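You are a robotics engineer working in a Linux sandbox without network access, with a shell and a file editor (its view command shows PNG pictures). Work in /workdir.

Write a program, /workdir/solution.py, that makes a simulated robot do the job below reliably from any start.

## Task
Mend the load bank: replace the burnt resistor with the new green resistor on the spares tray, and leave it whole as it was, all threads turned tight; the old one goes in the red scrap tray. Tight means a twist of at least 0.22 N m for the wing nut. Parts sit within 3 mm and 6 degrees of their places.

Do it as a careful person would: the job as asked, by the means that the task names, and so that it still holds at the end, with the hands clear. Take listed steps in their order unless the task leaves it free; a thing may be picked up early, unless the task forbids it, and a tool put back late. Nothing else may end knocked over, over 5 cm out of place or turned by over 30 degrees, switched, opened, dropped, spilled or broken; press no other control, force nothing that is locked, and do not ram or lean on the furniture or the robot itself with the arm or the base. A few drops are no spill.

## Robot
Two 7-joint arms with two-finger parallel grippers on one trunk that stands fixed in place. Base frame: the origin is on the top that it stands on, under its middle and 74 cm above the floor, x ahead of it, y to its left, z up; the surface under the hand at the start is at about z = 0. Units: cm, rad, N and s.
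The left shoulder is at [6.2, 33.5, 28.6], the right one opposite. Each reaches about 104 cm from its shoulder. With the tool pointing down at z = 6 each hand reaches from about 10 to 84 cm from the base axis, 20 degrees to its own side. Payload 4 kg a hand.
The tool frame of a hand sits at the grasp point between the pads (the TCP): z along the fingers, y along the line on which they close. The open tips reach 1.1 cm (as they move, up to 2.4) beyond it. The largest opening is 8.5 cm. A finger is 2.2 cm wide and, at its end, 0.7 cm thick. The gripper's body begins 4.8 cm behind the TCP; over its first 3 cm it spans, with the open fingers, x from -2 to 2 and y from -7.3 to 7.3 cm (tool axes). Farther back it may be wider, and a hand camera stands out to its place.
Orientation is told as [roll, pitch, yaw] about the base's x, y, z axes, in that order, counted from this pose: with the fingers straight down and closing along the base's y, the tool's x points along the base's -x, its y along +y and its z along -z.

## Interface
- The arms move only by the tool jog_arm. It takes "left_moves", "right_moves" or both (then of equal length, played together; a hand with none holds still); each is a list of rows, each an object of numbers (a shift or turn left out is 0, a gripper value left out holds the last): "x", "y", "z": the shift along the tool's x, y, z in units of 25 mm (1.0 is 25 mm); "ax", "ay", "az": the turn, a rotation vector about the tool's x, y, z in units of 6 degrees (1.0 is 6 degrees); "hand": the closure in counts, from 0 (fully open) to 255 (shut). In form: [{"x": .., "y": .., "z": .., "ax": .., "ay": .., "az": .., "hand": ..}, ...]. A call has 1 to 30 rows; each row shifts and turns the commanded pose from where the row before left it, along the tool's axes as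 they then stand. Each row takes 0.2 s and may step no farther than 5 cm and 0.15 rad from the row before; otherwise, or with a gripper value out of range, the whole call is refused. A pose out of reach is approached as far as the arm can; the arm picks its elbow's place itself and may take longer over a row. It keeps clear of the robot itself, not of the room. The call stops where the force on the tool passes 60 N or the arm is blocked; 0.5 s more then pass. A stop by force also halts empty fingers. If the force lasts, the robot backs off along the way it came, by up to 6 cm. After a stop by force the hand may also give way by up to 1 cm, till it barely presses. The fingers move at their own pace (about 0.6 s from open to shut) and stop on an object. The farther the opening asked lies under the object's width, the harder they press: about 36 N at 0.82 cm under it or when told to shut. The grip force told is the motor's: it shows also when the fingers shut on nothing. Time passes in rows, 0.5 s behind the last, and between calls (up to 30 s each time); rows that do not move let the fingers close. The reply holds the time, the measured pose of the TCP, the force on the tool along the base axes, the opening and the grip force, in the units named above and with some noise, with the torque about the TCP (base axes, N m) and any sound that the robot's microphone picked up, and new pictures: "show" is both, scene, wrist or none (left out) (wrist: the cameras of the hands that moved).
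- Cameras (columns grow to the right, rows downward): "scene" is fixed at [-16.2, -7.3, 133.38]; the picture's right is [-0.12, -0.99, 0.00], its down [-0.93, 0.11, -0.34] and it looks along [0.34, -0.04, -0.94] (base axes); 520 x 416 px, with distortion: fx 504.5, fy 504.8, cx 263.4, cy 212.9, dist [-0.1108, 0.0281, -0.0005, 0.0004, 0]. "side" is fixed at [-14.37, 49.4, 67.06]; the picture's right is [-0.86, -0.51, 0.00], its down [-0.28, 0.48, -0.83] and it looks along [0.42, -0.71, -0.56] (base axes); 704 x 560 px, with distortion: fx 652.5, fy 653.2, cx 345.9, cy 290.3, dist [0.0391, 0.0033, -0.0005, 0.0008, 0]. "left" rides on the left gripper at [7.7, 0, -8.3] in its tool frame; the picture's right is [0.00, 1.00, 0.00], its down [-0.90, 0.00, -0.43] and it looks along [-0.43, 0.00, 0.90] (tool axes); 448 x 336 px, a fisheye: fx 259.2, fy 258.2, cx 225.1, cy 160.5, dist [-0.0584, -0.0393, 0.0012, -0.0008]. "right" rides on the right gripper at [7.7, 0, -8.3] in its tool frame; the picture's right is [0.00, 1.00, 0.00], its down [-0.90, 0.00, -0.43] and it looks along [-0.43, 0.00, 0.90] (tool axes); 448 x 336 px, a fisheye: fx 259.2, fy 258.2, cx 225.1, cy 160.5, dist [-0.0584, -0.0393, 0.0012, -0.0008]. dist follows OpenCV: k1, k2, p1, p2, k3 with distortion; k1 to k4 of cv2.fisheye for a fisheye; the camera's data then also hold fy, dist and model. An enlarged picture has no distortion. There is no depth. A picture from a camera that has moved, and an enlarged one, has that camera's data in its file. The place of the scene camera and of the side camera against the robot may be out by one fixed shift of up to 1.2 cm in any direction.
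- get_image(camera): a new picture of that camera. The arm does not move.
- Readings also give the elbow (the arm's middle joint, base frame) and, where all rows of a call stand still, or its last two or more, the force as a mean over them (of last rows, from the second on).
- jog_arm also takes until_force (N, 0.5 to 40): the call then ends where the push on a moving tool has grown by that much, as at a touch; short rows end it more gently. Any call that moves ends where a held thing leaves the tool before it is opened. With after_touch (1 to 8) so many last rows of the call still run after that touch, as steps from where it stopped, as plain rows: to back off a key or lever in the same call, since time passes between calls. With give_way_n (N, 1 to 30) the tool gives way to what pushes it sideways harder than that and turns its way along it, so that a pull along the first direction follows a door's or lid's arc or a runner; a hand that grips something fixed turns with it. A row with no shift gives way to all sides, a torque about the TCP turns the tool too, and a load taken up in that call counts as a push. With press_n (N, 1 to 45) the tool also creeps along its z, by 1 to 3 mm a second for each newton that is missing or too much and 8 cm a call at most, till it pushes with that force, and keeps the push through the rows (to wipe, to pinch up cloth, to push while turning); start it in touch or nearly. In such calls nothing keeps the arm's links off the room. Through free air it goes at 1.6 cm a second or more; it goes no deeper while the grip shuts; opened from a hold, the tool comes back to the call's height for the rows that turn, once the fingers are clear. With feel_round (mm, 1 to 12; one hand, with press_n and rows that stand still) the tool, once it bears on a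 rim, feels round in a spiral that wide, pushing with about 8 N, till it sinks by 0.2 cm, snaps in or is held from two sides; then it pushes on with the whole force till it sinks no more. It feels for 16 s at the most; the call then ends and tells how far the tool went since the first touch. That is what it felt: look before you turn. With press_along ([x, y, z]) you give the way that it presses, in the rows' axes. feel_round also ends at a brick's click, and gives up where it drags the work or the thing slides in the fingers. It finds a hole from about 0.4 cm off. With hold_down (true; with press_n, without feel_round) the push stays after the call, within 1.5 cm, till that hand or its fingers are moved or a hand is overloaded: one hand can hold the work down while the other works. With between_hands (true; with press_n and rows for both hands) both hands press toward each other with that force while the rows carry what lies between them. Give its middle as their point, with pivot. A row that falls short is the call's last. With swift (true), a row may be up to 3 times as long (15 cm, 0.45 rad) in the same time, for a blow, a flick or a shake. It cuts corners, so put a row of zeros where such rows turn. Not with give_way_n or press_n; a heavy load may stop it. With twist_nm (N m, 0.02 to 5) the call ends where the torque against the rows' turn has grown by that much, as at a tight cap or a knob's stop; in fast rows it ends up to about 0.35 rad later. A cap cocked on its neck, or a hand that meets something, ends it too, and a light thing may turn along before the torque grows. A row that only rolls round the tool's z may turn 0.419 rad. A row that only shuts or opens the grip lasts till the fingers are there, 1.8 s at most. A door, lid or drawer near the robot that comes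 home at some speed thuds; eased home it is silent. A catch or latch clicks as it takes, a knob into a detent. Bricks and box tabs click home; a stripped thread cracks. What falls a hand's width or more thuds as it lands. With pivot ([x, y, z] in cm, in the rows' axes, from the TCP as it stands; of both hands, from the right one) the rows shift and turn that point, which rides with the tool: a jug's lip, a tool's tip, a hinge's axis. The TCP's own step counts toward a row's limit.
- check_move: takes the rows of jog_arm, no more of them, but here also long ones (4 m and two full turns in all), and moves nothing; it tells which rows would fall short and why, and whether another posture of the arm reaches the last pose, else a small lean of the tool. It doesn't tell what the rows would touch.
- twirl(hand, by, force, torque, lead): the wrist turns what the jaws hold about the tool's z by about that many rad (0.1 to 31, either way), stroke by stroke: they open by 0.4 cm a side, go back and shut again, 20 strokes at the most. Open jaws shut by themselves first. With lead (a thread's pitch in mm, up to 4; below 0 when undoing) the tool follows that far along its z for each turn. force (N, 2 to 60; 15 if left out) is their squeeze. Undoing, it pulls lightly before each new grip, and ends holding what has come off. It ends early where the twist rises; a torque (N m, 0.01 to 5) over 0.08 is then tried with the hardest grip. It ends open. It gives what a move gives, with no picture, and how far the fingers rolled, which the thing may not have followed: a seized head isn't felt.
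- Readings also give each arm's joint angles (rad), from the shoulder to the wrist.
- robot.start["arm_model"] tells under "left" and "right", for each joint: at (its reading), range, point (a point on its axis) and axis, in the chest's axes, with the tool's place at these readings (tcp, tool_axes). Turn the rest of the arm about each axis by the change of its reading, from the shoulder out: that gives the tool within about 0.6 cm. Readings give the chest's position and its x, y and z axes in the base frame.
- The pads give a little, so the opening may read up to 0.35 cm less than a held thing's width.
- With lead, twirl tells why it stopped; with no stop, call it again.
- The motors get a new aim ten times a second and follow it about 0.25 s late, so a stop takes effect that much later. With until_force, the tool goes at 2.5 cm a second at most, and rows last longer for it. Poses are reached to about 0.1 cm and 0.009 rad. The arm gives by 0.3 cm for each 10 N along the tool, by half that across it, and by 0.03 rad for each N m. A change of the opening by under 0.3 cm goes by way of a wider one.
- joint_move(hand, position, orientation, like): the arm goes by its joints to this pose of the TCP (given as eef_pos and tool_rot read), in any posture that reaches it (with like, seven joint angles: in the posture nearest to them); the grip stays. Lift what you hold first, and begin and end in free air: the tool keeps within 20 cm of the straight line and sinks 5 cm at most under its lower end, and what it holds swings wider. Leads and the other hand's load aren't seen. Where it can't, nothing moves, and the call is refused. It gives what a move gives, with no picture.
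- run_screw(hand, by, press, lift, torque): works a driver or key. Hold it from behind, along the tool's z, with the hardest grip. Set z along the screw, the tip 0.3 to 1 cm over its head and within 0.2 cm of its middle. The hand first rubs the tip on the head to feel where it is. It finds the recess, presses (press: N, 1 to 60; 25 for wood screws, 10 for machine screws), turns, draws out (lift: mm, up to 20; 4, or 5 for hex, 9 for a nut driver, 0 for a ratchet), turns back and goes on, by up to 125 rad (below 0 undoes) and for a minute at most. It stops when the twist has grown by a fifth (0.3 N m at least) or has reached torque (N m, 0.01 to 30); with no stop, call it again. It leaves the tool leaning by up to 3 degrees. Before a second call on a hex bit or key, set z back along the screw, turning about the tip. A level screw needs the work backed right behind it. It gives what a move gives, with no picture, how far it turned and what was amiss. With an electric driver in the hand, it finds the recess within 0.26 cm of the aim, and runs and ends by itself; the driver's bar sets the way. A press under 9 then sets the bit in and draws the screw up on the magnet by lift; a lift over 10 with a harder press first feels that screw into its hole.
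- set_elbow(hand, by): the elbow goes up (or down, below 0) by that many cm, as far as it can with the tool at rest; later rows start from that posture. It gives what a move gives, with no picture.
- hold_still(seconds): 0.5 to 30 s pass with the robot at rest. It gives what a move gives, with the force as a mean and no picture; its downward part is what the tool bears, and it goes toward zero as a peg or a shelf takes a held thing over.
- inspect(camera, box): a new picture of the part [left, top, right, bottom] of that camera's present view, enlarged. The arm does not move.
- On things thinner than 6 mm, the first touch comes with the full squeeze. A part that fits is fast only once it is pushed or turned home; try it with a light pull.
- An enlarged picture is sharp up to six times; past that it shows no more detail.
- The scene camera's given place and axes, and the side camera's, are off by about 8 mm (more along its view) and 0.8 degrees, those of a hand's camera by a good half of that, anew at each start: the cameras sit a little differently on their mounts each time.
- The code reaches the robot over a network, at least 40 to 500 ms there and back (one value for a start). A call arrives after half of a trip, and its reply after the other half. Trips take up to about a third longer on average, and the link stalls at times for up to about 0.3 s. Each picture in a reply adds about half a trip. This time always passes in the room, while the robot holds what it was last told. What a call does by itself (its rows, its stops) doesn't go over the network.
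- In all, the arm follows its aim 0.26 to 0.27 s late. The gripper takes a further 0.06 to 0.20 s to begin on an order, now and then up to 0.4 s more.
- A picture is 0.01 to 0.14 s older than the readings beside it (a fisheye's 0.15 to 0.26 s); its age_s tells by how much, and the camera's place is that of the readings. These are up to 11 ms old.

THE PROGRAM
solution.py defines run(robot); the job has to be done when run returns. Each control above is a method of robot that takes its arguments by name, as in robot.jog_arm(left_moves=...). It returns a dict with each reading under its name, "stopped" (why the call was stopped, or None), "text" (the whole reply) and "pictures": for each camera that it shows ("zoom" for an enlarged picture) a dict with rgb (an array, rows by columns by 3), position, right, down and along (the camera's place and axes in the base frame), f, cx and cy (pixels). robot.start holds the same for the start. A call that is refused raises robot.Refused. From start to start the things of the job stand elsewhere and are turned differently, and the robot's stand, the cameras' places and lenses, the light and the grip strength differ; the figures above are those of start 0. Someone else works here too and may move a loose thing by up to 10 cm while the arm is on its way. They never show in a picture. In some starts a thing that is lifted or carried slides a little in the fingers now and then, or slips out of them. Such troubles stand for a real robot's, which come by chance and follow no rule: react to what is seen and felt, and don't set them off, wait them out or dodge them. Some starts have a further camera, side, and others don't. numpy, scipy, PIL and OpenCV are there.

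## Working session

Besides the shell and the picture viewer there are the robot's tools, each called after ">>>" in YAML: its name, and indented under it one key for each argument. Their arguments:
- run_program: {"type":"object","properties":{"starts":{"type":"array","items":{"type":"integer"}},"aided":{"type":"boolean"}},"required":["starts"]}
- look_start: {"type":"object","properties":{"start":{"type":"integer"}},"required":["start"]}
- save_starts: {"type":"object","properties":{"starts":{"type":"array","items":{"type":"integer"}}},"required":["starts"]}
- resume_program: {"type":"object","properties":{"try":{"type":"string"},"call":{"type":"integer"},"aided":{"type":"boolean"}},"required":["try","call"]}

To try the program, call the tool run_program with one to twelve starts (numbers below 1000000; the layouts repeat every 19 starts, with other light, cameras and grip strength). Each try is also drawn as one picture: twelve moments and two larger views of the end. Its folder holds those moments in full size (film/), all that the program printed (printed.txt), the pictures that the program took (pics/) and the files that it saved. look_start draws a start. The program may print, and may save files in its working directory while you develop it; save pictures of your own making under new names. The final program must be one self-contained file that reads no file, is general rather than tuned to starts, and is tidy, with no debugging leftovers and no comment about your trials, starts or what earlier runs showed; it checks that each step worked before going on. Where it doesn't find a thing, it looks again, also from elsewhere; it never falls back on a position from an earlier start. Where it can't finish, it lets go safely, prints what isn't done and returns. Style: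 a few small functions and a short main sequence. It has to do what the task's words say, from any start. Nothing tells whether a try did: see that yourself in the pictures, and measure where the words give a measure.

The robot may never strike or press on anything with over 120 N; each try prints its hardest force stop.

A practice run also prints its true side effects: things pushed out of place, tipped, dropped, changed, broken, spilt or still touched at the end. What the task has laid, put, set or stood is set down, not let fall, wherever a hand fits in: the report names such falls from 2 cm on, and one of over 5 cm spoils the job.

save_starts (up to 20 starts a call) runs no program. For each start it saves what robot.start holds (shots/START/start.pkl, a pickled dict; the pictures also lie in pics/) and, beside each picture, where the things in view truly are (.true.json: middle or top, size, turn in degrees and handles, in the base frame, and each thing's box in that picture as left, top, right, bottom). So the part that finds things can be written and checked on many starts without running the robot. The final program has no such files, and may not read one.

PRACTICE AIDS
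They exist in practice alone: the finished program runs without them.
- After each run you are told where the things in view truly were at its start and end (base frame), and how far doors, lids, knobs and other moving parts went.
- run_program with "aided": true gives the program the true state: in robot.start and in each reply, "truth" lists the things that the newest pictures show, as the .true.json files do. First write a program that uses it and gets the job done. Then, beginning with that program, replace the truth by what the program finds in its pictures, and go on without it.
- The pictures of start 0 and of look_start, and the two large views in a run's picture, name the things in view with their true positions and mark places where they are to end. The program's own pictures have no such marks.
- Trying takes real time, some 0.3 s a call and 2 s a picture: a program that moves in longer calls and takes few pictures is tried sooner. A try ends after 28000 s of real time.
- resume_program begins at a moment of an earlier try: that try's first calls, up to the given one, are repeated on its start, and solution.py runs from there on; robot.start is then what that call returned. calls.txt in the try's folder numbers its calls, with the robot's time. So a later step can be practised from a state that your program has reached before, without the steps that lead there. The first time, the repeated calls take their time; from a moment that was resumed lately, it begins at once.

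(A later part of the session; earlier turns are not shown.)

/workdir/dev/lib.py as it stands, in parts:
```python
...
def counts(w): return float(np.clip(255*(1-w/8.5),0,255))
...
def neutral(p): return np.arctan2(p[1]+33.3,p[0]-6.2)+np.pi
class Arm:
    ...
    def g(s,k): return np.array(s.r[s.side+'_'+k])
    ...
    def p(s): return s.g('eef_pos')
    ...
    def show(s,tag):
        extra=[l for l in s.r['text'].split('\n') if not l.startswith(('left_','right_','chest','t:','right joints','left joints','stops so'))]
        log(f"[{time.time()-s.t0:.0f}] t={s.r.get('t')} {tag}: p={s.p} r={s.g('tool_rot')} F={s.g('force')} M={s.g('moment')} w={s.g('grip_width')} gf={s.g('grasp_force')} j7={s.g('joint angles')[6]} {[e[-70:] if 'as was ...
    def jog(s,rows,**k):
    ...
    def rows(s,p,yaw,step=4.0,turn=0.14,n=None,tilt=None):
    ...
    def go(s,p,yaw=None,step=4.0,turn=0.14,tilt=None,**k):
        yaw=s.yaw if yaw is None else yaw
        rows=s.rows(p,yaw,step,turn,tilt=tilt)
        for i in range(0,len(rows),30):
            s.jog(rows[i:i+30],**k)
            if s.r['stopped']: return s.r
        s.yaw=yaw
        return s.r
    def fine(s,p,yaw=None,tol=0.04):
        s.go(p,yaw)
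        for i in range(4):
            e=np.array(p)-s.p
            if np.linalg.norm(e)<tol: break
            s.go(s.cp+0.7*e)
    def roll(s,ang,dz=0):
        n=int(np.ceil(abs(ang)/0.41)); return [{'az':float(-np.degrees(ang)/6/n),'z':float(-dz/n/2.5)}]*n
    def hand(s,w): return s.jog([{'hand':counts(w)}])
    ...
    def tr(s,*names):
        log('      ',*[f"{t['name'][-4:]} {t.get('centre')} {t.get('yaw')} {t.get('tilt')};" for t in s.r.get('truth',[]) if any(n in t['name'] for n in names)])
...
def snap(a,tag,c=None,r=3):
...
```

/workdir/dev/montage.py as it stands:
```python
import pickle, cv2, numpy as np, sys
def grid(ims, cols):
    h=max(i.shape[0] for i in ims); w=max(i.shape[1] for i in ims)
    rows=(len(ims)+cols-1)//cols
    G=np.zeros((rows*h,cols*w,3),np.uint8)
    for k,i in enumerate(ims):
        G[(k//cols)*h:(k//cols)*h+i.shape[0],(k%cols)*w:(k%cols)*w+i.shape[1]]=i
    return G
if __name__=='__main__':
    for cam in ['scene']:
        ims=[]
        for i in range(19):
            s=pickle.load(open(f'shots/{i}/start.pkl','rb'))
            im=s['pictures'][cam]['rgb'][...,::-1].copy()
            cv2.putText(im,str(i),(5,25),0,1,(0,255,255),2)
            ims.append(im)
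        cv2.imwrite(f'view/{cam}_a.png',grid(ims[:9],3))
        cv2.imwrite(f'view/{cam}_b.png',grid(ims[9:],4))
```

>>> run_program:
  starts: [0,12,13]
  aided: true

```text
start 0: the program crashed; ended at 388 s after 217 calls; force stops 0; side effects: none; picture: runs/007_start0/film.png
truly, at the start (base frame, cm): load bank base middle [27.6, -13.7, 8.4], turned -99.0 degrees; ceramic bush middle [28.3, -9.5, 2.2], turned -99.0 degrees; green resistor middle [27.6, -9.4, 7.9], turned -99.0 degrees; ceramic bush middle [28.3, -9.5, 13.6], turned -99.0 degrees; ceramic bush middle [27.0, -17.8, 2.2], turned -99.0 degrees; green resistor middle [12.4, -42.9, 5.5], turned -81.0 degrees; ceramic bush middle [27.0, -17.8, 13.6], turned -99.0 degrees; clamp bar middle [27.6, -13.7, 15.0], turned -99.0 degrees; wing nut middle [28.3, -9.5, 16.4], turned -99.0 degrees; wing nut middle [27.0, -17.8, 16.4], turned -99.0 degrees; burnt resistor middle [26.3, -17.7, 7.9], turned -99.0 degrees; red scrap tray inside top [21.7, 17.3, 0.5], turned -80.0 degrees; load bank leaflet middle [48.3, -10.9, 13.3], turned -91.0 degrees; green patch lead middle [52.7, 16.6, 0.8]; green banana plug middle [42.2, 14.6, 1.2], turned -90.0 degrees; green banana plug middle [42.2, 18.6, 1.2], turned -90.0 degrees
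truly, at the end (base frame, cm): load bank base middle [27.6, -13.7, 8.4], turned -99.0 degrees; ceramic bush middle [28.3, -9.6, 2.2], turned -99.0 degrees; green resistor middle [27.6, -9.5, 7.9], turned -99.0 degrees; ceramic bush middle [28.3, -9.6, 13.6], turned -99.0 degrees; ceramic bush middle [27.0, -17.9, 2.2], turned -99.0 degrees; green resistor middle [12.4, -42.9, 5.5], turned -81.0 degrees; ceramic bush middle [14.3, -20.1, 0.9], turned -121.0 degrees; clamp bar middle [17.0, -3.0, 0.5], turned -129.0 degrees; wing nut middle [31.9, 1.9, 0.9], turned -148.0 degrees; wing nut middle [33.0, -26.0, 0.9], turned 173.0 degrees; burnt resistor middle [21.4, 18.0, 6.0], turned -152.0 degrees; red scrap tray inside top [21.7, 17.3, 0.5], turned -80.0 degrees; spares tray middle [19.4, -35.4, 1.1], turned -88.0 degrees; grey t-shirt middle [35.9, 51.0, 2.9]; red banana plug middle [42.2, 33.8, 1.2], turned -90.0 degrees; red banana plug middle [42.2, 29.8, 1.2], turned -90.0 degrees
Traceback (most recent call last):
  File "solution.py", line 96, in run
    travel(a,V(c,21),pick_yaw(c,by),24); snap(a,'bush_over',V(c,18),3.5); a.tr('bush'); a.fine(V(c,20)); a.go(V(c,15),step=0.3,until_force=3); a.show('bush down'); a.hand(6.2); a.go(V(c,24)); snap(a,'bush_back',V(c,14.5),3.5); a.tr('bush')
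                                         ~~~~^^^^^^^^^^^^^^^^^^^^^^^^^^^
  File "/workdir/dev/lib.py", line 91, in snap
    pic=a.zoom([max(0,u[0]-h),max(0,u[1]-h),min(448,u[0]+h),min(336,u[1]+h)])
  File "/workdir/dev/lib.py", line 69, in zoom
    r=s.robot.inspect(camera=cam or s.side,box=[int(b) for b in box]); s.truth=r.get('truth'); return r['pictures']['zoom']
Refused: -29 is not a number from 0 to 336

start 12: the program crashed; ended at 575 s after 280 calls; force stops 0; side effects: none; picture: runs/007_start12/film.png
truly, at the start (base frame, cm): load bank base middle [53.7, -59.7, 8.4], turned 4.0 degrees; ceramic bush middle [49.5, -60.0, 2.2], turned 4.0 degrees; green resistor middle [49.5, -60.7, 7.9], turned 4.0 degrees; ceramic bush middle [49.5, -60.0, 13.6], turned 4.0 degrees; ceramic bush middle [57.9, -59.4, 2.2], turned 4.0 degrees; green resistor middle [64.4, -74.8, 5.5], turned 25.0 degrees; ceramic bush middle [57.9, -59.4, 13.6], turned 4.0 degrees; clamp bar middle [53.7, -59.7, 15.0], turned 4.0 degrees; wing nut middle [49.5, -60.0, 16.4], turned 4.0 degrees; wing nut middle [57.9, -59.4, 16.4], turned 4.0 degrees; burnt resistor middle [57.9, -60.1, 7.9], turned 4.0 degrees; red scrap tray inside top [45.0, -36.7, 0.5], turned -24.0 degrees; red banana plug middle [48.4, -9.9, 1.2], turned -45.0 degrees; red banana plug middle [51.2, -12.7, 1.2], turned -45.0 degrees; grey t-shirt middle [31.7, -2.2, 2.9]; black banana plug middle [53.7, -15.3, 1.2], turned -45.0 degrees
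truly, at the end (base frame, cm): load bank base middle [52.7, -61.8, 8.4], turned 1.0 degrees; ceramic bush middle [48.6, -62.0, 2.2], turned 3.0 degrees; green resistor middle [48.4, -62.7, 7.9], turned -10.0 degrees; ceramic bush middle [48.5, -62.0, 13.6], turned -1.0 degrees; ceramic bush middle [56.9, -61.8, 2.2], turned 1.0 degrees; green resistor middle [56.9, -62.5, 7.9], turned 1.0 degrees; ceramic bush middle [56.9, -61.8, 13.6], turned 1.0 degrees; clamp bar middle [52.7, -61.8, 15.0], turned 1.0 degrees; wing nut middle [51.2, -55.7, 1.2], turned 98.0 degrees; wing nut middle [39.9, -62.0, 0.9], turned -63.0 degrees; burnt resistor middle [44.6, -37.1, 6.0], turned -50.0 degrees; red scrap tray inside top [45.0, -36.7, 0.5], turned -24.0 degrees; red scrap tray middle [45.0, -36.7, 1.8], turned -24.0 degrees; red banana plug middle [48.4, -9.9, 1.2], turned -45.0 degrees; red banana plug middle [51.2, -12.7, 1.2], turned -45.0 degrees; grey t-shirt middle [31.7, -2.2, 2.9]
Traceback (most recent call last):
  File "solution.py", line 104, in run
    screw(a,rods[k])
    ~~~~~^^^^^^^^^^^
  File "solution.py", line 39, in screw
    a.jog(fix+[{'hand':counts(0.4)}])
    ~~~~~^^^^^^^^^^^^^^^^^^^^^^^^^^^^
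  File "/workdir/dev/lib.py", line 30, in jog
    s.r=s.robot.jog_arm(**{s.side+'_moves':rows},**k)
        ~~~~~~~~~~~~~~~^^^^^^^^^^^^^^^^^^^^^^^^^^^^^^
Refused: row 1 steps farther than a row can; nothing moved

start 13: the program crashed; ended at 431 s after 271 calls; force stops 0; side effects: bank nut0 is still touched; bank bar is still touched; picture: runs/007_start13/film.png
truly, at the start (base frame, cm): load bank base middle [24.4, 4.8, 8.4], turned -144.0 degrees; ceramic bush middle [27.8, 7.3, 2.2], turned -144.0 degrees; green resistor middle [27.4, 7.9, 7.9], turned -144.0 degrees; ceramic bush middle [27.8, 7.3, 13.6], turned -144.0 degrees; ceramic bush middle [21.0, 2.4, 2.2], turned -144.0 degrees; green resistor middle [20.4, -12.4, 5.5], turned 107.0 degrees; ceramic bush middle [21.0, 2.4, 13.6], turned -144.0 degrees; clamp bar middle [24.4, 4.8, 15.0], turned -144.0 degrees; wing nut middle [27.8, 7.3, 16.4], turned -144.0 degrees; wing nut middle [21.0, 2.4, 16.4], turned -144.0 degrees; burnt resistor middle [20.6, 2.9, 7.9], turned -144.0 degrees; red scrap tray inside top [23.5, 27.3, 0.5], turned -111.0 degrees; load bank leaflet middle [53.0, -1.0, 13.3], turned -90.0 degrees; black banana plug middle [47.2, 36.2, 1.2], turned -90.0 degrees; black banana plug middle [47.2, 32.2, 1.2], turned -90.0 degrees; red banana plug middle [47.2, 39.8, 1.2], turned -90.0 degrees
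truly, at the end (base frame, cm): load bank base middle [24.5, 4.7, 8.4], turned -145.0 degrees; ceramic bush middle [27.9, 7.1, 2.2], turned -145.0 degrees; green resistor middle [27.5, 7.7, 7.9], turned -145.0 degrees; ceramic bush middle [27.9, 7.1, 13.6], turned -145.0 degrees; ceramic bush middle [21.0, 2.3, 2.2], turned -144.0 degrees; green resistor middle [20.5, 2.9, 7.9], turned -144.0 degrees; ceramic bush middle [21.0, 2.3, 13.6], turned -143.0 degrees; clamp bar middle [24.8, 5.1, 17.2], turned -144.0 degrees; wing nut middle [27.8, 7.3, 18.6], turned -19.0 degrees; wing nut middle [36.8, 4.0, 0.9], turned -152.0 degrees; burnt resistor middle [23.1, 27.9, 6.0], turned -152.0 degrees; red scrap tray inside top [23.5, 27.3, 0.5], turned -111.0 degrees; red scrap tray middle [23.5, 27.3, 1.8], turned -111.0 degrees; load bank leaflet middle [53.0, -1.0, 13.3], turned -90.0 degrees; green banana plug middle [47.2, 24.6, 1.2], turned -90.0 degrees; green banana plug middle [47.2, 28.6, 1.2], turned -90.0 degrees
Traceback (most recent call last):
  File "solution.py", line 104, in run
    screw(a,rods[k])
    ~~~~~^^^^^^^^^^^
  File "solution.py", line 32, in screw
    a.fine(V(c,19.7)); a.go(V(c,18.0),step=0.15,until_force=3); a.show('nut down'); a.tr('nut')
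    ~~~~~~^^^^^^^^^^^
  File "/workdir/dev/lib.py", line 62, in fine
    s.go(s.cp+0.7*e)
    ~~~~^^^^^^^^^^^^
  File "/workdir/dev/lib.py", line 53, in go
    s.jog(rows[i:i+30],**k)
    ~~~~~^^^^^^^^^^^^^^^^^^
  File "/workdir/dev/lib.py", line 35, in jog
    if np.linalg.norm(s.g('force'))>25 or (s.r['stopped'] and not any(w in s.r['stopped'] for w in ('as was asked','torque','twist'))): s.show('ABORT'); raise RuntimeError('abort')
                                                                                                                                                         ^^^^^^^^^^^^^^^^^^^^^^^^^^^
RuntimeError: abort
```

```bash
cd /workdir; cat > dev/lg.sh <<'E'
sed -E 's/ r=\[[^]]*\]//; s/ +/ /g; s/\[ /[/g; s/ \]/]/g; s/ j7=[-0-9.]+//; s/^\[[0-9]+\] //' $1
E
sh dev/lg.sh runs/007_start0/log.txt | grep -v '^ nut' | grep -v open | sed -n '9,20p' | cut -c1-130; for s in 0 12 13; do echo == $s; sh dev/lg.sh runs/007_start$s/log.txt | awk '/bar grip/{f=1} f' | cut -c1-190; done
```

```text
t=85.0 turn 3.66: p=[28.08 -9.38 18.4] F=[-0.9 5.1 0.2] M=[0.05 0.01 0.03] w=1.33 gf=18.6 
t=92.8 turn 4.16: p=[28.19 -9.34 18.54] F=[-5.3 5.8 0.3] M=[0.17 0.07 -0.03] w=1.28 gf=19.8 
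t=100.5 turn 4.66: p=[28.22 -9.37 18.54] F=[-2.4 3.3 -0.1] M=[0.12 0.02 0.02] w=1.27 gf=19.2 
t=108.0 turn 5.16: p=[28.18 -9.37 18.64] F=[0.9 5.2 -0.3] M=[0.1 -0.06 -0.04] w=1.27 gf=18.6 
t=109.2 pull: p=[28.19 -9.37 18.64] F=[0. 2.7 0.1] M=[0.07 0.03 -0.02] w=1.27 gf=19.4 ['TOUCH']
t=117.7 turn 5.66: p=[28.11 -9.23 18.51] F=[-1.6 9.1 -0.4] M=[0.14 0.05 -0.02] w=1.31 gf=19.0 
t=118.8 pull: p=[28.16 -9.24 18.52] F=[0.7 2.9 -0.8] M=[0.01 0.03 -0.05] w=1.31 gf=18.3 ['TOUCH']
t=127.2 turn 6.16: p=[28.24 -9.37 18.69] F=[-1.1 4.4 0.7] M=[0.1 0.01 0.01] w=1.32 gf=19.2 
t=129.3 pull: p=[28.19 -9.47 19.66] F=[0.1 -0.8 0.1] M=[-0.02 0.02 -0.03] w=1.31 gf=19.4 
t=136.8 set nut: p=[31.94 1.94 2.56] F=[-0.5 0.1 0.7] M=[0.01 0.01 -0.02] w=1.31 gf=19.3 ['TOUCH']
t=152.2 turn 0.63: p=[26.92 -17.71 18.23] F=[-3.3 2.9 -2.2] M=[0.15 0.07 0.] w=1.33 gf=19.3 
t=159.9 turn 1.13: p=[26.93 -17.76 18.2] F=[-0.5 4.1 -1.2] M=[0.03 -0.05 -0.04] w=1.28 gf=19.0 
== 0
t=263.8 bar grip: p=[27.62 -13.7 17.11] F=[0.5 -0.8 -0.1] M=[0.02 -0.01 -0.02] w=2.19 gf=31.2 
 base [27.6, -13.7, 8.4] -99.0 0; bar [27.7, -13.7, 22.8] -99.0 0;
t=271.2 set bar: p=[17.03 -2.97 2.62] F=[-0.4 -0.6 5.] M=[-0.39 0.24 0.08] w=2.19 gf=30.8 ['TOUCH']
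 bar [17.0, -3.0, 0.5] -129.0 0;
t=281.9 bush grip: p=[26.94 -17.88 15.52] F=[-0.5 -0.1 -0.2] M=[-0.03 -0.02 0.01] w=4.37 gf=35.3 
 bush [28.3, -9.6, 2.2] -99.0 0; bush [28.3, -9.6, 13.6] -99.0 180; bush [27.0, -17.9, 2.2] -99.0 0; bush [27.1, -17.9, 21.9] -99.0 180;
t=291.4 set bush: p=[14.17 -19.78 14.9] F=[0.6 -0.2 -0.9] M=[-0.03 0.05 0.] w=4.37 gf=35.2 ['oint 4 at its end (1 is at the shoulder); short by 0.3 cm and 0.0 rad)']
 bush [28.3, -9.6, 2.2] -99.0 0; bush [28.3, -9.6, 13.6] -99.0 180; bush [27.0, -17.9, 2.2] -99.0 0; bush [14.3, -20.1, 0.9] -121.0 180;
t=305.0 burnt grip: p=[26.9 -17.92 13.22] F=[0.5 1.2 0.9] M=[0.01 -0.02 0.03] w=3.84 gf=30.7 
 stor [26.2, -17.7, 24.9] -99.0 0;
t=315.5 set burnt: p=[21.7 17.35 11.32] F=[0.2 0.2 -2.4] M=[0. 0. -0.03] w=3.84 gf=30.7 ['TOUCH']
 stor [21.4, 18.0, 6.0] -152.0 0;
(np.float64(1.0998241684519163), np.float64(3.2986722862692828), np.float64(2.9845130209103035), np.float64(3.141592653589793))
 stor [27.6, -9.5, 7.9] -99.0 0; stor [12.4, -42.9, 5.5] -81.0 0;
t=336.2 new grip: p=[14.29 -40.58 18.84] F=[0. 0.3 -0.4] M=[0.01 0.02 0.01] w=3.05 gf=0.1 
 stor [27.6, -9.5, 7.9] -99.0 0; stor [12.4, -42.9, 5.5] -81.0 0;
t=372.6 new down: p=[15.38 -38.75 22.05] F=[-1.3 0.3 0.] M=[-0.03 0.01 -0.02] w=3.05 gf=0.1 
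 stor [27.6, -9.5, 7.9] -99.0 0; stor [12.4, -42.9, 5.5] -81.0 0;
 stor [27.6, -9.5, 7.9] -99.0 0; stor [12.4, -42.9, 5.5] -81.0 0;
t=386.7 bush grip: p=[12.19 -40.57 32.46] F=[0.3 -0.6 -0.7] M=[0.01 -0.03 -0.01] w=3.52 gf=0.1 
== 12
t=312.1 bar grip: p=[53.66 -59.67 16.99] F=[-0.1 -0.9 0.2] M=[-0.02 0.03 0.01] w=2.18 gf=34.3 
 base [53.7, -59.7, 8.4] 4.0 0; bar [53.7, -59.5, 22.8] 4.0 0;
t=324.4 set bar: p=[60.07 -46.83 2.49] F=[0.3 0.2 -0.4] M=[-0.05 -0.03 -0.02] w=2.18 gf=34.3 ['TOUCH']
 bar [60.1, -46.8, 0.5] -90.0 0;
t=345.7 bush grip: p=[58. -59.43 15.55] F=[0.4 0.9 -0.2] M=[-0.02 0.04 0.02] w=4.4 gf=39.5 
 bush [49.5, -60.0, 2.2] 4.0 0; bush [49.5, -60.0, 13.6] 4.0 180; bush [57.8, -59.4, 2.2] 4.0 0; bush [57.6, -59.4, 21.8] 4.0 180;
t=357.6 set bush: p=[45.96 -71.97 2.87] F=[-1.1 -0.4 0.2] M=[-0.03 0.01 0.01] w=4.4 gf=38.9 ['TOUCH']
 bush [49.5, -60.0, 2.2] 4.0 0; bush [49.5, -60.0, 13.6] 4.0 180; bush [57.8, -59.4, 2.2] 4.0 0; bush [45.9, -71.9, 0.9] -44.0 180;
t=377.8 burnt grip: p=[57.86 -59.42 13.24] F=[0.3 -1.2 -1.2] M=[0.02 -0.02 -0.02] w=3.83 gf=33.1 
 stor [58.0, -60.1, 24.5] 4.0 0;
t=392.2 set burnt: p=[45.09 -36.66 11.34] F=[0. -0.4 -1.] M=[0. 0.03 0.01] w=3.83 gf=33.7 ['TOUCH']
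 stor [44.6, -37.1, 6.0] -50.0 0;
(np.float64(0.6596879060313299), np.float64(2.5307274153917776), np.float64(2.1642082724729685), np.float64(-0.5235987755982988))
 stor [49.5, -60.7, 7.9] 4.0 0; stor [64.4, -74.8, 5.5] 25.0 0;
t=418.1 new grip: p=[64.08 -74.2 10.75] F=[1. 0. 0.2] M=[-0.05 0. 0.] w=4.02 gf=35.8 
 stor [49.5, -60.7, 7.9] 4.0 0; stor [64.2, -74.8, 12.2] 25.0 0;
t=435.6 new down: p=[57.94 -59.27 13.15] F=[-0.1 0. -2.4] M=[-0.02 0.03 -0.01] w=4.02 gf=35.8 ['TOUCH']
 stor [49.5, -60.7, 7.9] 4.0 0; stor [58.0, -60.0, 7.9] 4.0 0;
 stor [49.5, -60.7, 7.9] 4.0 0; stor [58.0, -60.1, 7.9] 4.0 0;
t=456.7 bush grip: p=[45.84 -71.92 2.74] F=[-0.3 0. 0.1] M=[0. -0.01 0.02] w=4.37 gf=39.4 
 bush [49.5, -60.0, 2.2] 4.0 0; bush [49.5, -60.0, 13.6] 4.0 180; bush [57.9, -59.4, 2.2] 4.0 0; bush [58.0, -59.7, 19.0] 4.0 179;
t=476.1 bush down: p=[57.89 -59.37 15.43] F=[0.1 -0.4 1.8] M=[-0.01 0.04 -0.03] w=4.37 gf=39.1 ['TOUCH']
 bush [49.5, -60.0, 2.2] 4.0 0; bush [49.5, -60.0, 13.6] 4.0 180; bush [57.9, -59.4, 2.2] 4.0 0; bush [57.9, -59.4, 13.6] 4.0 180;
t=490.6 bar grip: p=[60.13 -46.77 2.53] F=[-0.1 0.2 0.3] M=[-0.06 -0.02 0.04] w=2.19 gf=37.3 
 base [53.7, -59.7, 8.4] 4.0 0; bar [53.9, -59.6, 18.6] 4.0 0;
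t=504.5 bar down: p=[53.63 -59.74 17.36] F=[-0.1 0.1 1.2] M=[0.04 -0.08 0.] w=2.19 gf=37.2 ['TOUCH']
 bar [53.7, -59.7, 15.0] 4.0 0;
t=524.7 nut grip: p=[42.05 -51.8 2.49] F=[-5.3 7.1 3.8] M=[-1.02 -0.75 0.09] w=1.38 gf=26.1 
 nut [49.5, -59.9, 21.5] 58.0 2; nut [39.9, -62.0, 0.9] -63.0 0;
t=542.1 nut down: p=[49.5 -59.94 18.66] F=[1.2 0.1 0.] M=[0.01 -0.02 0.02] w=1.38 gf=27.0 ['TOUCH']
 nut [49.5, -59.9, 17.1] 58.0 2; nut [39.9, -62.0, 0.9] -63.0 0;
t=544.2 screw 0.50: p=[50.1 -60.13 18.83] F=[0.9 0.4 -0.2] M=[-0.01 -0.03 -0.01] w=1.38 gf=26.3 ['e grew by the amount asked; the commanded pose is now the measured one']
 nut [50.2, -60.1, 17.2] 4.0 1; nut [39.9, -62.0, 0.9] -63.0 0;
t=552.5 slow 0.55: p=[49.76 -59.98 18.84] F=[-0.7 -0.1 0.6] M=[0. -0.04 0.] w=0.4 gf=0.1 
t=554.6 slow 0.61: p=[49.76 -59.99 18.88] F=[-0.4 0.9 1.] M=[0. 0. 0.] w=0.4 gf=0.0 
t=556.8 slow 0.66: p=[49.73 -60.01 18.84] F=[0.2 0. -0.4] M=[-0.02 0.01 0.] w=0.4 gf=0.1 
t=559.0 slow 0.71: p=[49.82 -60.05 18.85] F=[-0.5 -0.2 -0.9] M=[-0.02 -0.01 0.] w=0.4 gf=0.1 
t=561.4 slow 0.77: p=[49.78 -60.09 18.88] F=[0.2 -0.4 0.2] M=[0.01 0.03 0.] w=0.4 gf=0.0 
t=563.6 slow 0.82: p=[49.77 -60.09 18.94] F=[0.1 0.3 -0.7] M=[0. -0.03 0.02] w=0.4 gf=0.0 
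t=565.8 slow 0.87: p=[49.77 -60.07 18.89] F=[1.2 0.4 -0.2] M=[0.03 0.03 0.01] w=0.4 gf=0.2 
t=567.9 slow 0.93: p=[49.78 -60.06 18.89] F=[0.3 -0.2 -0.1] M=[0. -0.03 -0.02] w=0.4 gf=0.0 
t=570.1 slow 0.98: p=[49.78 -60.1 18.9] F=[-0.2 0.2 0.3] M=[0.04 0. 0.] w=0.4 gf=0.1 
== 13
t=271.4 bar grip: p=[24.47 4.72 17.05] F=[0.7 -1.7 -0.1] M=[-0.02 0. -0.06] w=2.2 gf=32.9 
 base [24.5, 4.7, 8.4] -145.0 0; bar [24.4, 4.5, 23.1] -144.0 0;
t=280.1 set bar: p=[35.98 -8.16 2.55] F=[-0.9 0.6 0.4] M=[-0.1 0.01 0.02] w=2.2 gf=33.4 ['TOUCH']
 bar [36.1, -8.1, 0.5] -90.0 0;
t=293.1 bush grip: p=[21.01 2.34 15.52] F=[0.7 0.3 -0.1] M=[-0.02 -0.03 0.] w=4.41 gf=36.9 
 bush [27.9, 7.1, 2.2] -145.0 0; bush [27.9, 7.1, 13.6] -145.0 180; bush [21.1, 2.3, 2.2] -145.0 0; bush [21.2, 2.4, 22.0] -145.0 180;
t=301.9 set bush: p=[12.19 14.14 2.82] F=[-0.1 0.2 0.6] M=[-0.01 -0.01 0.03] w=4.41 gf=37.2 ['TOUCH']
 bush [27.9, 7.1, 2.2] -145.0 0; bush [27.9, 7.1, 13.6] -145.0 180; bush [21.1, 2.3, 2.2] -145.0 0; bush [12.2, 14.2, 0.9] -98.0 180;
t=315.2 burnt grip: p=[21. 2.35 13.14] F=[-0.3 -0.3 0.8] M=[0.04 -0.04 -0.01] w=3.88 gf=32.4 
 stor [20.5, 2.9, 24.9] -145.0 0;
t=326.2 set burnt: p=[23.41 27.27 11.23] F=[0.2 0.7 -2.4] M=[0.03 0.02 0.01] w=3.88 gf=31.7 ['TOUCH']
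 stor [23.1, 27.9, 6.0] -152.0 0;
(np.float64(1.0220510767373963), np.float64(3.4382986264288293), np.float64(5.340707511102648), np.float64(0.0))
 stor [27.5, 7.7, 7.9] -145.0 0; stor [20.4, -12.4, 5.5] 107.0 0;
t=344.1 new grip: p=[19.76 -12.64 10.82] F=[0.3 0.5 0.] M=[0. -0.01 -0.01] w=4.0 gf=35.9 
 stor [27.5, 7.7, 7.9] -145.0 0; stor [20.2, -12.5, 24.6] 107.0 0;
t=359.9 new down: p=[20.94 2.41 13.2] F=[-0.5 0.9 -0.8] M=[0.06 -0.15 0.] w=4.0 gf=36.2 ['TOUCH']
 stor [27.5, 7.7, 7.9] -145.0 0; stor [20.5, 3.0, 7.9] -144.0 0;
 stor [27.5, 7.7, 7.9] -145.0 0; stor [20.5, 2.9, 7.9] -144.0 0;
t=374.0 bush grip: p=[12.16 14.25 2.89] F=[-0.2 -0.1 3.6] M=[-0.01 0.03 0.] w=4.4 gf=37.0 
 bush [27.9, 7.1, 2.2] -145.0 0; bush [27.9, 7.1, 13.6] -145.0 180; bush [21.0, 2.3, 2.2] -144.0 0; bush [20.9, 2.1, 19.0] -145.0 178;
t=383.7 bush down: p=[21.02 2.31 16.66] F=[1.5 0.5 -0.6] M=[0. -0.05 -0.02] w=4.4 gf=37.8 ['TOUCH']
 bush [27.9, 7.1, 2.2] -145.0 0; bush [27.9, 7.1, 13.6] -145.0 180; bush [21.0, 2.3, 2.2] -144.0 0; bush [21.0, 2.3, 13.6] -143.0 180;
t=398.2 bar grip: p=[36.11 -8.01 2.57] F=[0.1 0.5 0.7] M=[0.02 0.06 -0.01] w=2.19 gf=34.8 
 base [24.5, 4.7, 8.4] -145.0 0; bar [24.6, 4.9, 18.9] -144.0 0;
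t=409.1 bar down: p=[24.44 4.79 19.32] F=[0.4 0.4 0.] M=[-0.04 0.02 -0.03] w=2.19 gf=35.1 ['TOUCH']
 bar [24.8, 5.1, 17.3] -144.0 0;
t=421.9 nut grip: p=[35.81 14.1 2.55] F=[0.6 0.2 1.4] M=[-0.02 0.04 0.02] w=1.41 gf=25.3 
 nut [27.8, 7.3, 21.4] -19.0 0; nut [36.8, 4.0, 0.9] -152.0 0;
t=431.4 ABORT: p=[27.81 7.24 20.16] F=[-1. -7. 24.] M=[-0.3 0.11 0.04] w=1.36 gf=25.0 
```

```bash
cd /workdir; cat > dev/pk.py <<'E'
import sys, cv2, numpy as np, os, pickle
sys.path.insert(0,os.path.dirname(__file__))
from montage import grid
out,cols=sys.argv[1],int(sys.argv[2]); sc=float(os.environ.get('S',1)); ims=[]
for f in sys.argv[3:]:
    im=pickle.load(open(f,'rb'))['pic']['rgb'][...,::-1].copy()
    if sc!=1: im=cv2.resize(im,None,fx=sc,fy=sc,interpolation=cv2.INTER_CUBIC if sc>1 else cv2.INTER_AREA)
    cv2.putText(im,os.path.basename(f)[7:-4],(3,14),0,.45,(0,255,255),1); ims.append(im)
cv2.imwrite('/workdir/view/'+out+'.png',grid(ims,cols))
E
ls runs/007_start13/*.pkl | xargs -n1 basename | cut -c8- | tr '\n' ' '; d=runs/007_start13; python3 dev/pk.py a 4 $d/*_00[1357]_*.pkl $d/*_008_* $d/*_009_* $d/*_010_* $d/*_012_* $d/*_018_* $d/*_019_* $d/*_021_* $d/*_022_*
```

```text
001_over.pkl 002_full.pkl 003_bank.pkl 004_full.pkl 005_bank.pkl 006_full.pkl 007_bank.pkl 008_nut_on.pkl 009_held_nut.pkl 010_rod.pkl 011_held_nut.pkl 012_nut_table.pkl 013_nut_on.pkl 014_held_nut.pkl 015_rod.pkl 016_held_nut.pkl 017_nut_table.pkl 018_bar_on.pkl 019_held_bar.pkl 020_held_bar.pkl 021_bar_table.pkl 022_bush_on.pkl 023_bank2.pkl 024_held_bush.pkl 025_held_bush.pkl 026_bush_table.pkl 027_burnt_on.pkl 028_held_burnt.pkl 029_full_tray.pkl 030_held_burnt.pkl 031_burnt_tray.pkl 032_bank3.pkl 033_seat.pkl 034_rod.pkl 035_full_new.pkl 036_new_table.pkl 037_held_new.pkl 038_held_new.pkl 039_new_low.pkl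 040_new_on.pkl 041_bush_over.pkl 042_bush_back.pkl 043_bar_over.pkl 044_bar_back.pkl 045_nut_table.pkl 046_held_nut.pkl 047_nut_over.pkl 
```

View /workdir/view/a.png

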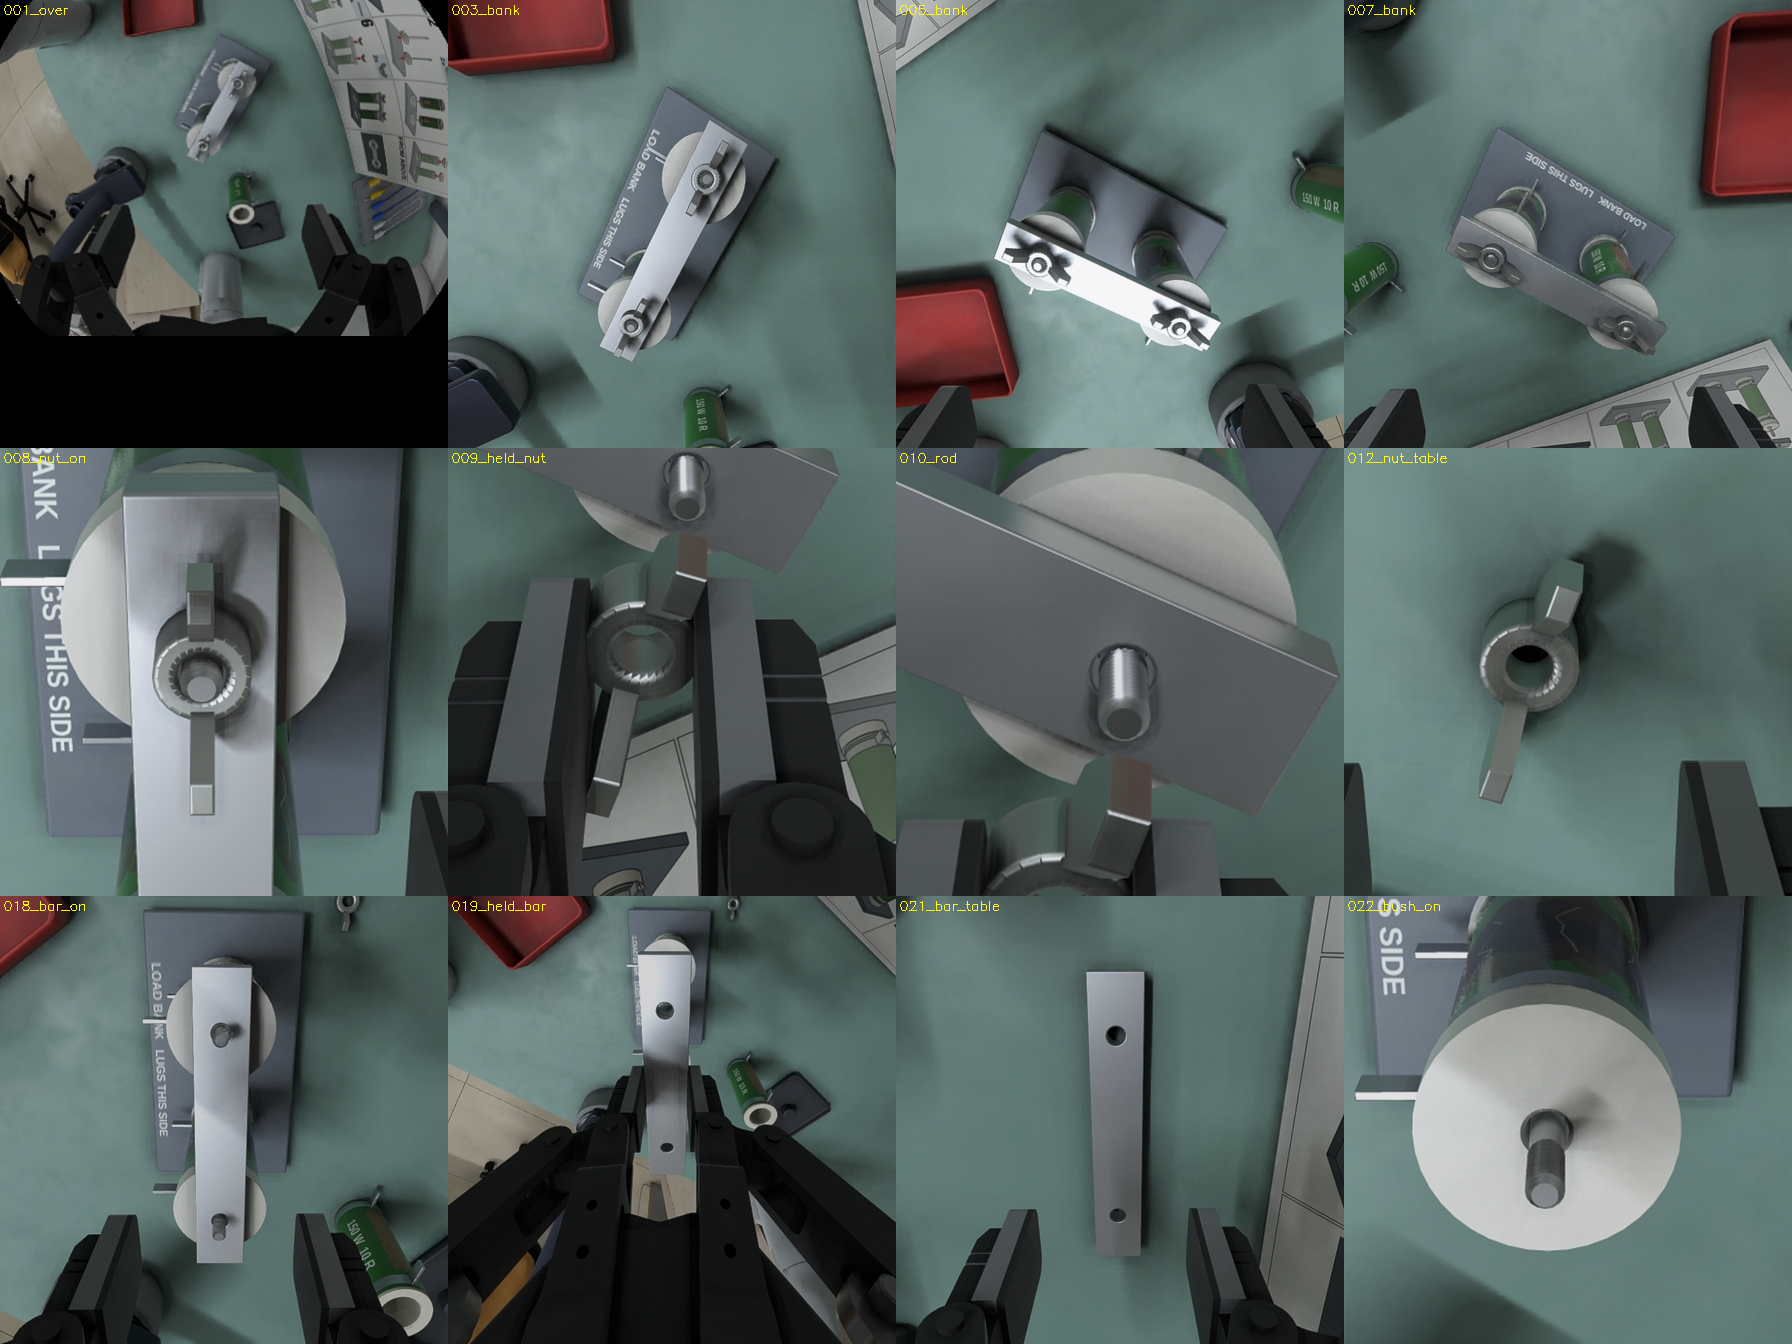

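```bash
cd /workdir; d=runs/007_start13; S=0.8 python3 dev/pk.py a 4 $d/*_02[4679]_*.pkl $d/*_03[1236789]_*  $d/*_04[0]_*
```

```text
(no output)
```

View /workdir/view/a.png

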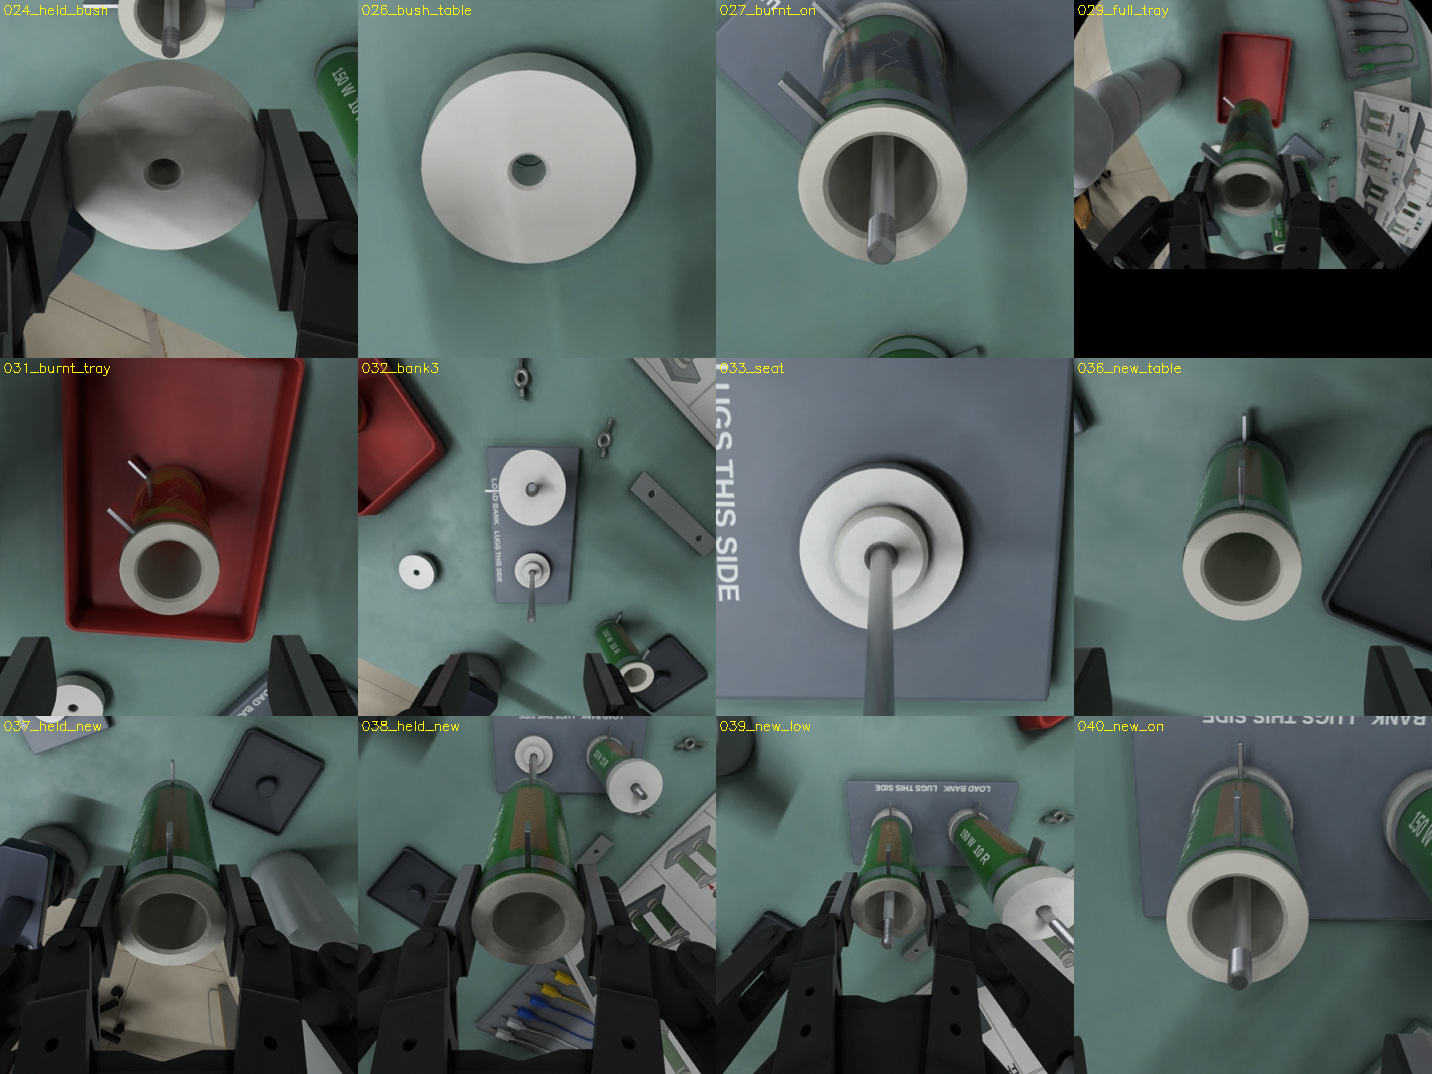

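```bash
cd /workdir; awk '$2>127 && $2<133' runs/007_start0/calls.txt; cp solution.py dev/aided_v1.py; cat > solution.py <<'E'
import sys; sys.path.insert(0,'/workdir/dev')
from lib import *
def near(a,name,p):
    return min([t for t in a.r['truth'] if t['name']==name],key=lambda t:np.linalg.norm(np.array(t['centre'])-p))
def V(xy,z): return np.array([xy[0],xy[1],z],float)
def run(robot):
    a=Arm(robot); c=np.array([28.27,-9.53,0]); N=neutral(c)
    a.go(V(c,21),N+np.pi/2); a.show('start'); a.tr('nut','base')
    for off in [(0.1,0),(0.2,0),(0.3,0),(0,0.2),(0,-0.2),(-0.2,0),(0,0)]:
        a.fine(V(c[:2]+off,19.8)); a.go(V(c[:2]+off,18.0),step=0.15,until_force=4); a.show(f'down {off}'); a.jog([{}]*3); a.show('   still'); a.tr('nut')
        if off!=(0,0): a.go(V(a.cp,19.8))
    tot=0; fix=[]; z=a.p[2]
    for i in range(20):
        ang=N-np.pi/2-a.yaw
        if tot<5.2:
            a.jog(fix+[{'hand':counts(0.8)}]+a.roll(ang,ang/2/np.pi*0.1),twist_nm=0.2); tot-=ang/2/np.pi; a.show(f'screw {tot:.2f}'); a.tr('nut')
        else:
            a.jog(fix+[{'hand':counts(0.4)}])
            for j in range(9):
                y0=a.yaw
                a.jog([{'az':0.8}]*4+[{}]*2,twist_nm=0.12); tot+=(y0-a.yaw)/2/np.pi; a.show(f'slow {tot:.2f}'); 
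                if a.r['stopped']: break
            if a.r['stopped']:
                a.tr('nut')
                for j in range(25):
                    a.jog([{'az':0.5}]+[{}]*4); a.show('tight'); a.tr('nut','base')
                    if abs(a.g('moment')[2])>1.2: break
                a.hand(4.6); a.go(V(c,23)); snap(a,'nut_tight',V(c,16.4),3); return
        nz=near(a,'wing nut',V(c,16.5))['centre'][2]
        a.jog([{'hand':counts(4.6)}]+a.roll(np.pi)); fix=a.rows(a.cp+0.6*(V(c,nz+1.7)-a.p),a.yaw,n=1)
E
```

```text
50 127.2 s jog_arm
51 129.3 s jog_arm
52 130.1 s jog_arm
53 130.2 s inspect
54 130.3 s inspect
```

>>> resume_program:
  try: "007_start0"
  call: 54
  aided: true

```text
start 0: the program crashed; ended at 188 s after 56 calls; force stops 0; side effects: bank nut0 is still touched; picture: runs/008_start0/film.png
truly, at the start (base frame, cm): load bank base middle [27.6, -13.7, 8.4], turned -99.0 degrees; ceramic bush middle [28.3, -9.5, 2.2], turned -99.0 degrees; green resistor middle [27.6, -9.4, 7.9], turned -99.0 degrees; ceramic bush middle [28.3, -9.5, 13.6], turned -99.0 degrees; ceramic bush middle [27.0, -17.8, 2.2], turned -99.0 degrees; green resistor middle [12.4, -42.9, 5.5], turned -81.0 degrees; ceramic bush middle [27.0, -17.8, 13.6], turned -99.0 degrees; clamp bar middle [27.6, -13.7, 15.0], turned -99.0 degrees; wing nut middle [28.3, -9.5, 16.4], turned -99.0 degrees; wing nut middle [27.0, -17.8, 16.4], turned -99.0 degrees; burnt resistor middle [26.3, -17.7, 7.9], turned -99.0 degrees; red scrap tray inside top [21.7, 17.3, 0.5], turned -80.0 degrees; load bank leaflet middle [48.3, -10.9, 13.3], turned -91.0 degrees; green patch lead middle [52.7, 16.6, 0.8]; green banana plug middle [42.2, 14.6, 1.2], turned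 -90.0 degrees; green banana plug middle [42.2, 18.6, 1.2], turned -90.0 degrees
truly, at the end (base frame, cm): load bank base middle [27.6, -13.6, 8.4], turned -99.0 degrees; ceramic bush middle [28.2, -9.4, 2.2], turned -99.0 degrees; green resistor middle [27.5, -9.3, 7.9], turned -99.0 degrees; ceramic bush middle [28.2, -9.4, 13.6], turned -99.0 degrees; ceramic bush middle [27.0, -17.7, 2.2], turned -99.0 degrees; green resistor middle [12.4, -42.9, 5.5], turned -81.0 degrees; ceramic bush middle [27.0, -17.7, 13.6], turned -99.0 degrees; clamp bar middle [27.6, -13.6, 15.0], turned -99.0 degrees; wing nut middle [28.2, -9.4, 17.0], turned 109.0 degrees; wing nut middle [27.0, -17.7, 16.4], turned -99.0 degrees; burnt resistor middle [26.3, -17.6, 7.9], turned -99.0 degrees; red scrap tray inside top [21.7, 17.3, 0.5], turned -80.0 degrees; load bank leaflet middle [48.3, -10.9, 13.3], turned -91.0 degrees; grey t-shirt middle [35.9, 51.0, 2.9]; spares tray middle [19.4, -35.4, 1.1], turned -88.0 degrees; red scrap tray middle [21.7, 17.3, 1.8], turned -80.0 degrees
Traceback (most recent call last):
  File "solution.py", line 16, in run
    a.jog(fix+[{'hand':counts(0.8)}]+a.roll(ang,ang/2/np.pi*0.1),twist_nm=0.2); tot-=ang/2/np.pi; a.show(f'screw {tot:.2f}'); a.tr('nut')
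    ~~~~~^^^^^^^^^^^^^^^^^^^^^^^^^^^^^^^^^^^^^^^^^^^^^^^^^^^^^^^^^^^^^^^^^^^^^
  File "/workdir/dev/lib.py", line 35, in jog
    if np.linalg.norm(s.g('force'))>25 or (s.r['stopped'] and not any(w in s.r['stopped'] for w in ('as was asked','torque','twist'))): s.show('ABORT'); raise RuntimeError('abort')
                                                                                                                                                         ^^^^^^^^^^^^^^^^^^^^^^^^^^^
RuntimeError: abort
```

```bash
cd /workdir; d=$(ls -d runs/008*); sh dev/lg.sh $d/log.txt | sed -E 's/ nut \[27.0[^;]*;//' | paste -s -d'\n' | cut -c1-140
```

```text
t=128.1 start: p=[28.16 -9.47 20.98] F=[0.2 0.6 -0.4] M=[0. 0. 0.02] w=1.31 gf=19.0 
 base [27.6, -13.6, 8.4] -99.0 0; nut [28.2, -9.5, 19.4] -65.0 1;
t=131.6 down (0.1, 0): p=[28.41 -9.51 19.24] F=[0. 0.1 -0.1] M=[0. 0.03 -0.01] w=1.31 gf=19.3 ['TOUCH']
t=132.8 still: p=[28.41 -9.5 19.24] F=[-0.8 0.1 0.5] M=[-0.01 0.03 -0.01] w=1.31 gf=19.7 
 nut [28.5, -9.6, 17.7] -65.0 1;
t=139.1 down (0.2, 0): p=[28.43 -9.52 19.23] F=[0.5 -0.4 -0.5] M=[0.02 0.02 0.01] w=1.31 gf=19.6 ['TOUCH']
t=140.3 still: p=[28.43 -9.53 19.23] F=[0.7 -0.1 0.] M=[0.01 -0.03 -0.05] w=1.31 gf=19.2 
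 nut [28.5, -9.6, 17.6] -65.0 1;
t=146.7 down (0.3, 0): p=[28.59 -9.56 19.23] F=[0.5 0. -0.2] M=[0.02 -0.03 -0.03] w=1.31 gf=18.9 ['TOUCH']
t=148.0 still: p=[28.59 -9.55 19.23] F=[0.2 -0.3 -0.1] M=[0.02 0.01 0.01] w=1.31 gf=19.6 
 nut [28.6, -9.6, 17.7] -65.0 1;
t=154.6 down (0, 0.2): p=[28.22 -9.34 19.07] F=[-0.2 0.3 0.9] M=[-0.01 0.01 -0.02] w=1.31 gf=19.6 ['TOUCH']
t=155.8 still: p=[28.22 -9.35 19.09] F=[0. -0.8 -0.7] M=[-0.01 -0.01 0.] w=1.31 gf=19.8 
 nut [28.3, -9.4, 17.5] -65.0 1;
t=162.3 down (0, -0.2): p=[28.23 -9.7 19.25] F=[-0.6 -0.1 -0.3] M=[0.03 0.01 0.] w=1.31 gf=19.3 ['TOUCH']
t=163.5 still: p=[28.24 -9.69 19.25] F=[-0.6 0.2 0.8] M=[0.01 0. 0.02] w=1.31 gf=19.6 
 nut [28.3, -9.7, 17.7] -65.0 0;
t=170.5 down (-0.2, 0): p=[28.16 -9.45 19.06] F=[0.6 1. -0.8] M=[-0.01 -0.03 -0.01] w=1.31 gf=19.6 ['TOUCH']
t=171.7 still: p=[28.16 -9.46 19.07] F=[0.4 1.7 -0.6] M=[0.05 0.03 0.01] w=1.31 gf=18.9 
 nut [28.2, -9.5, 17.5] -65.0 1;
t=178.2 down (0, 0): p=[28.33 -9.61 19.24] F=[-0.9 0.1 -0.3] M=[0.02 -0.03 0.04] w=1.31 gf=20.0 ['TOUCH']
t=179.4 still: p=[28.33 -9.61 19.24] F=[0. -0.1 -0.1] M=[0.05 -0.01 0.02] w=1.31 gf=19.4 
 nut [28.4, -9.7, 17.7] -65.0 0;
t=182.5 screw 0.50: p=[28.33 -9.56 19.19] F=[-0.1 -0.2 2.1] M=[0.03 0.02 0.02] w=1.32 gf=19.2 
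 nut [28.3, -9.5, 17.6] 117.0 1;
t=188.1 ABORT: p=[28.3 -9.52 19.42] F=[-0.5 0. 0.3] M=[0.02 0. 0.03] w=0.84 gf=0.1 ['e held thing left the tool; the commanded pose is now t
```

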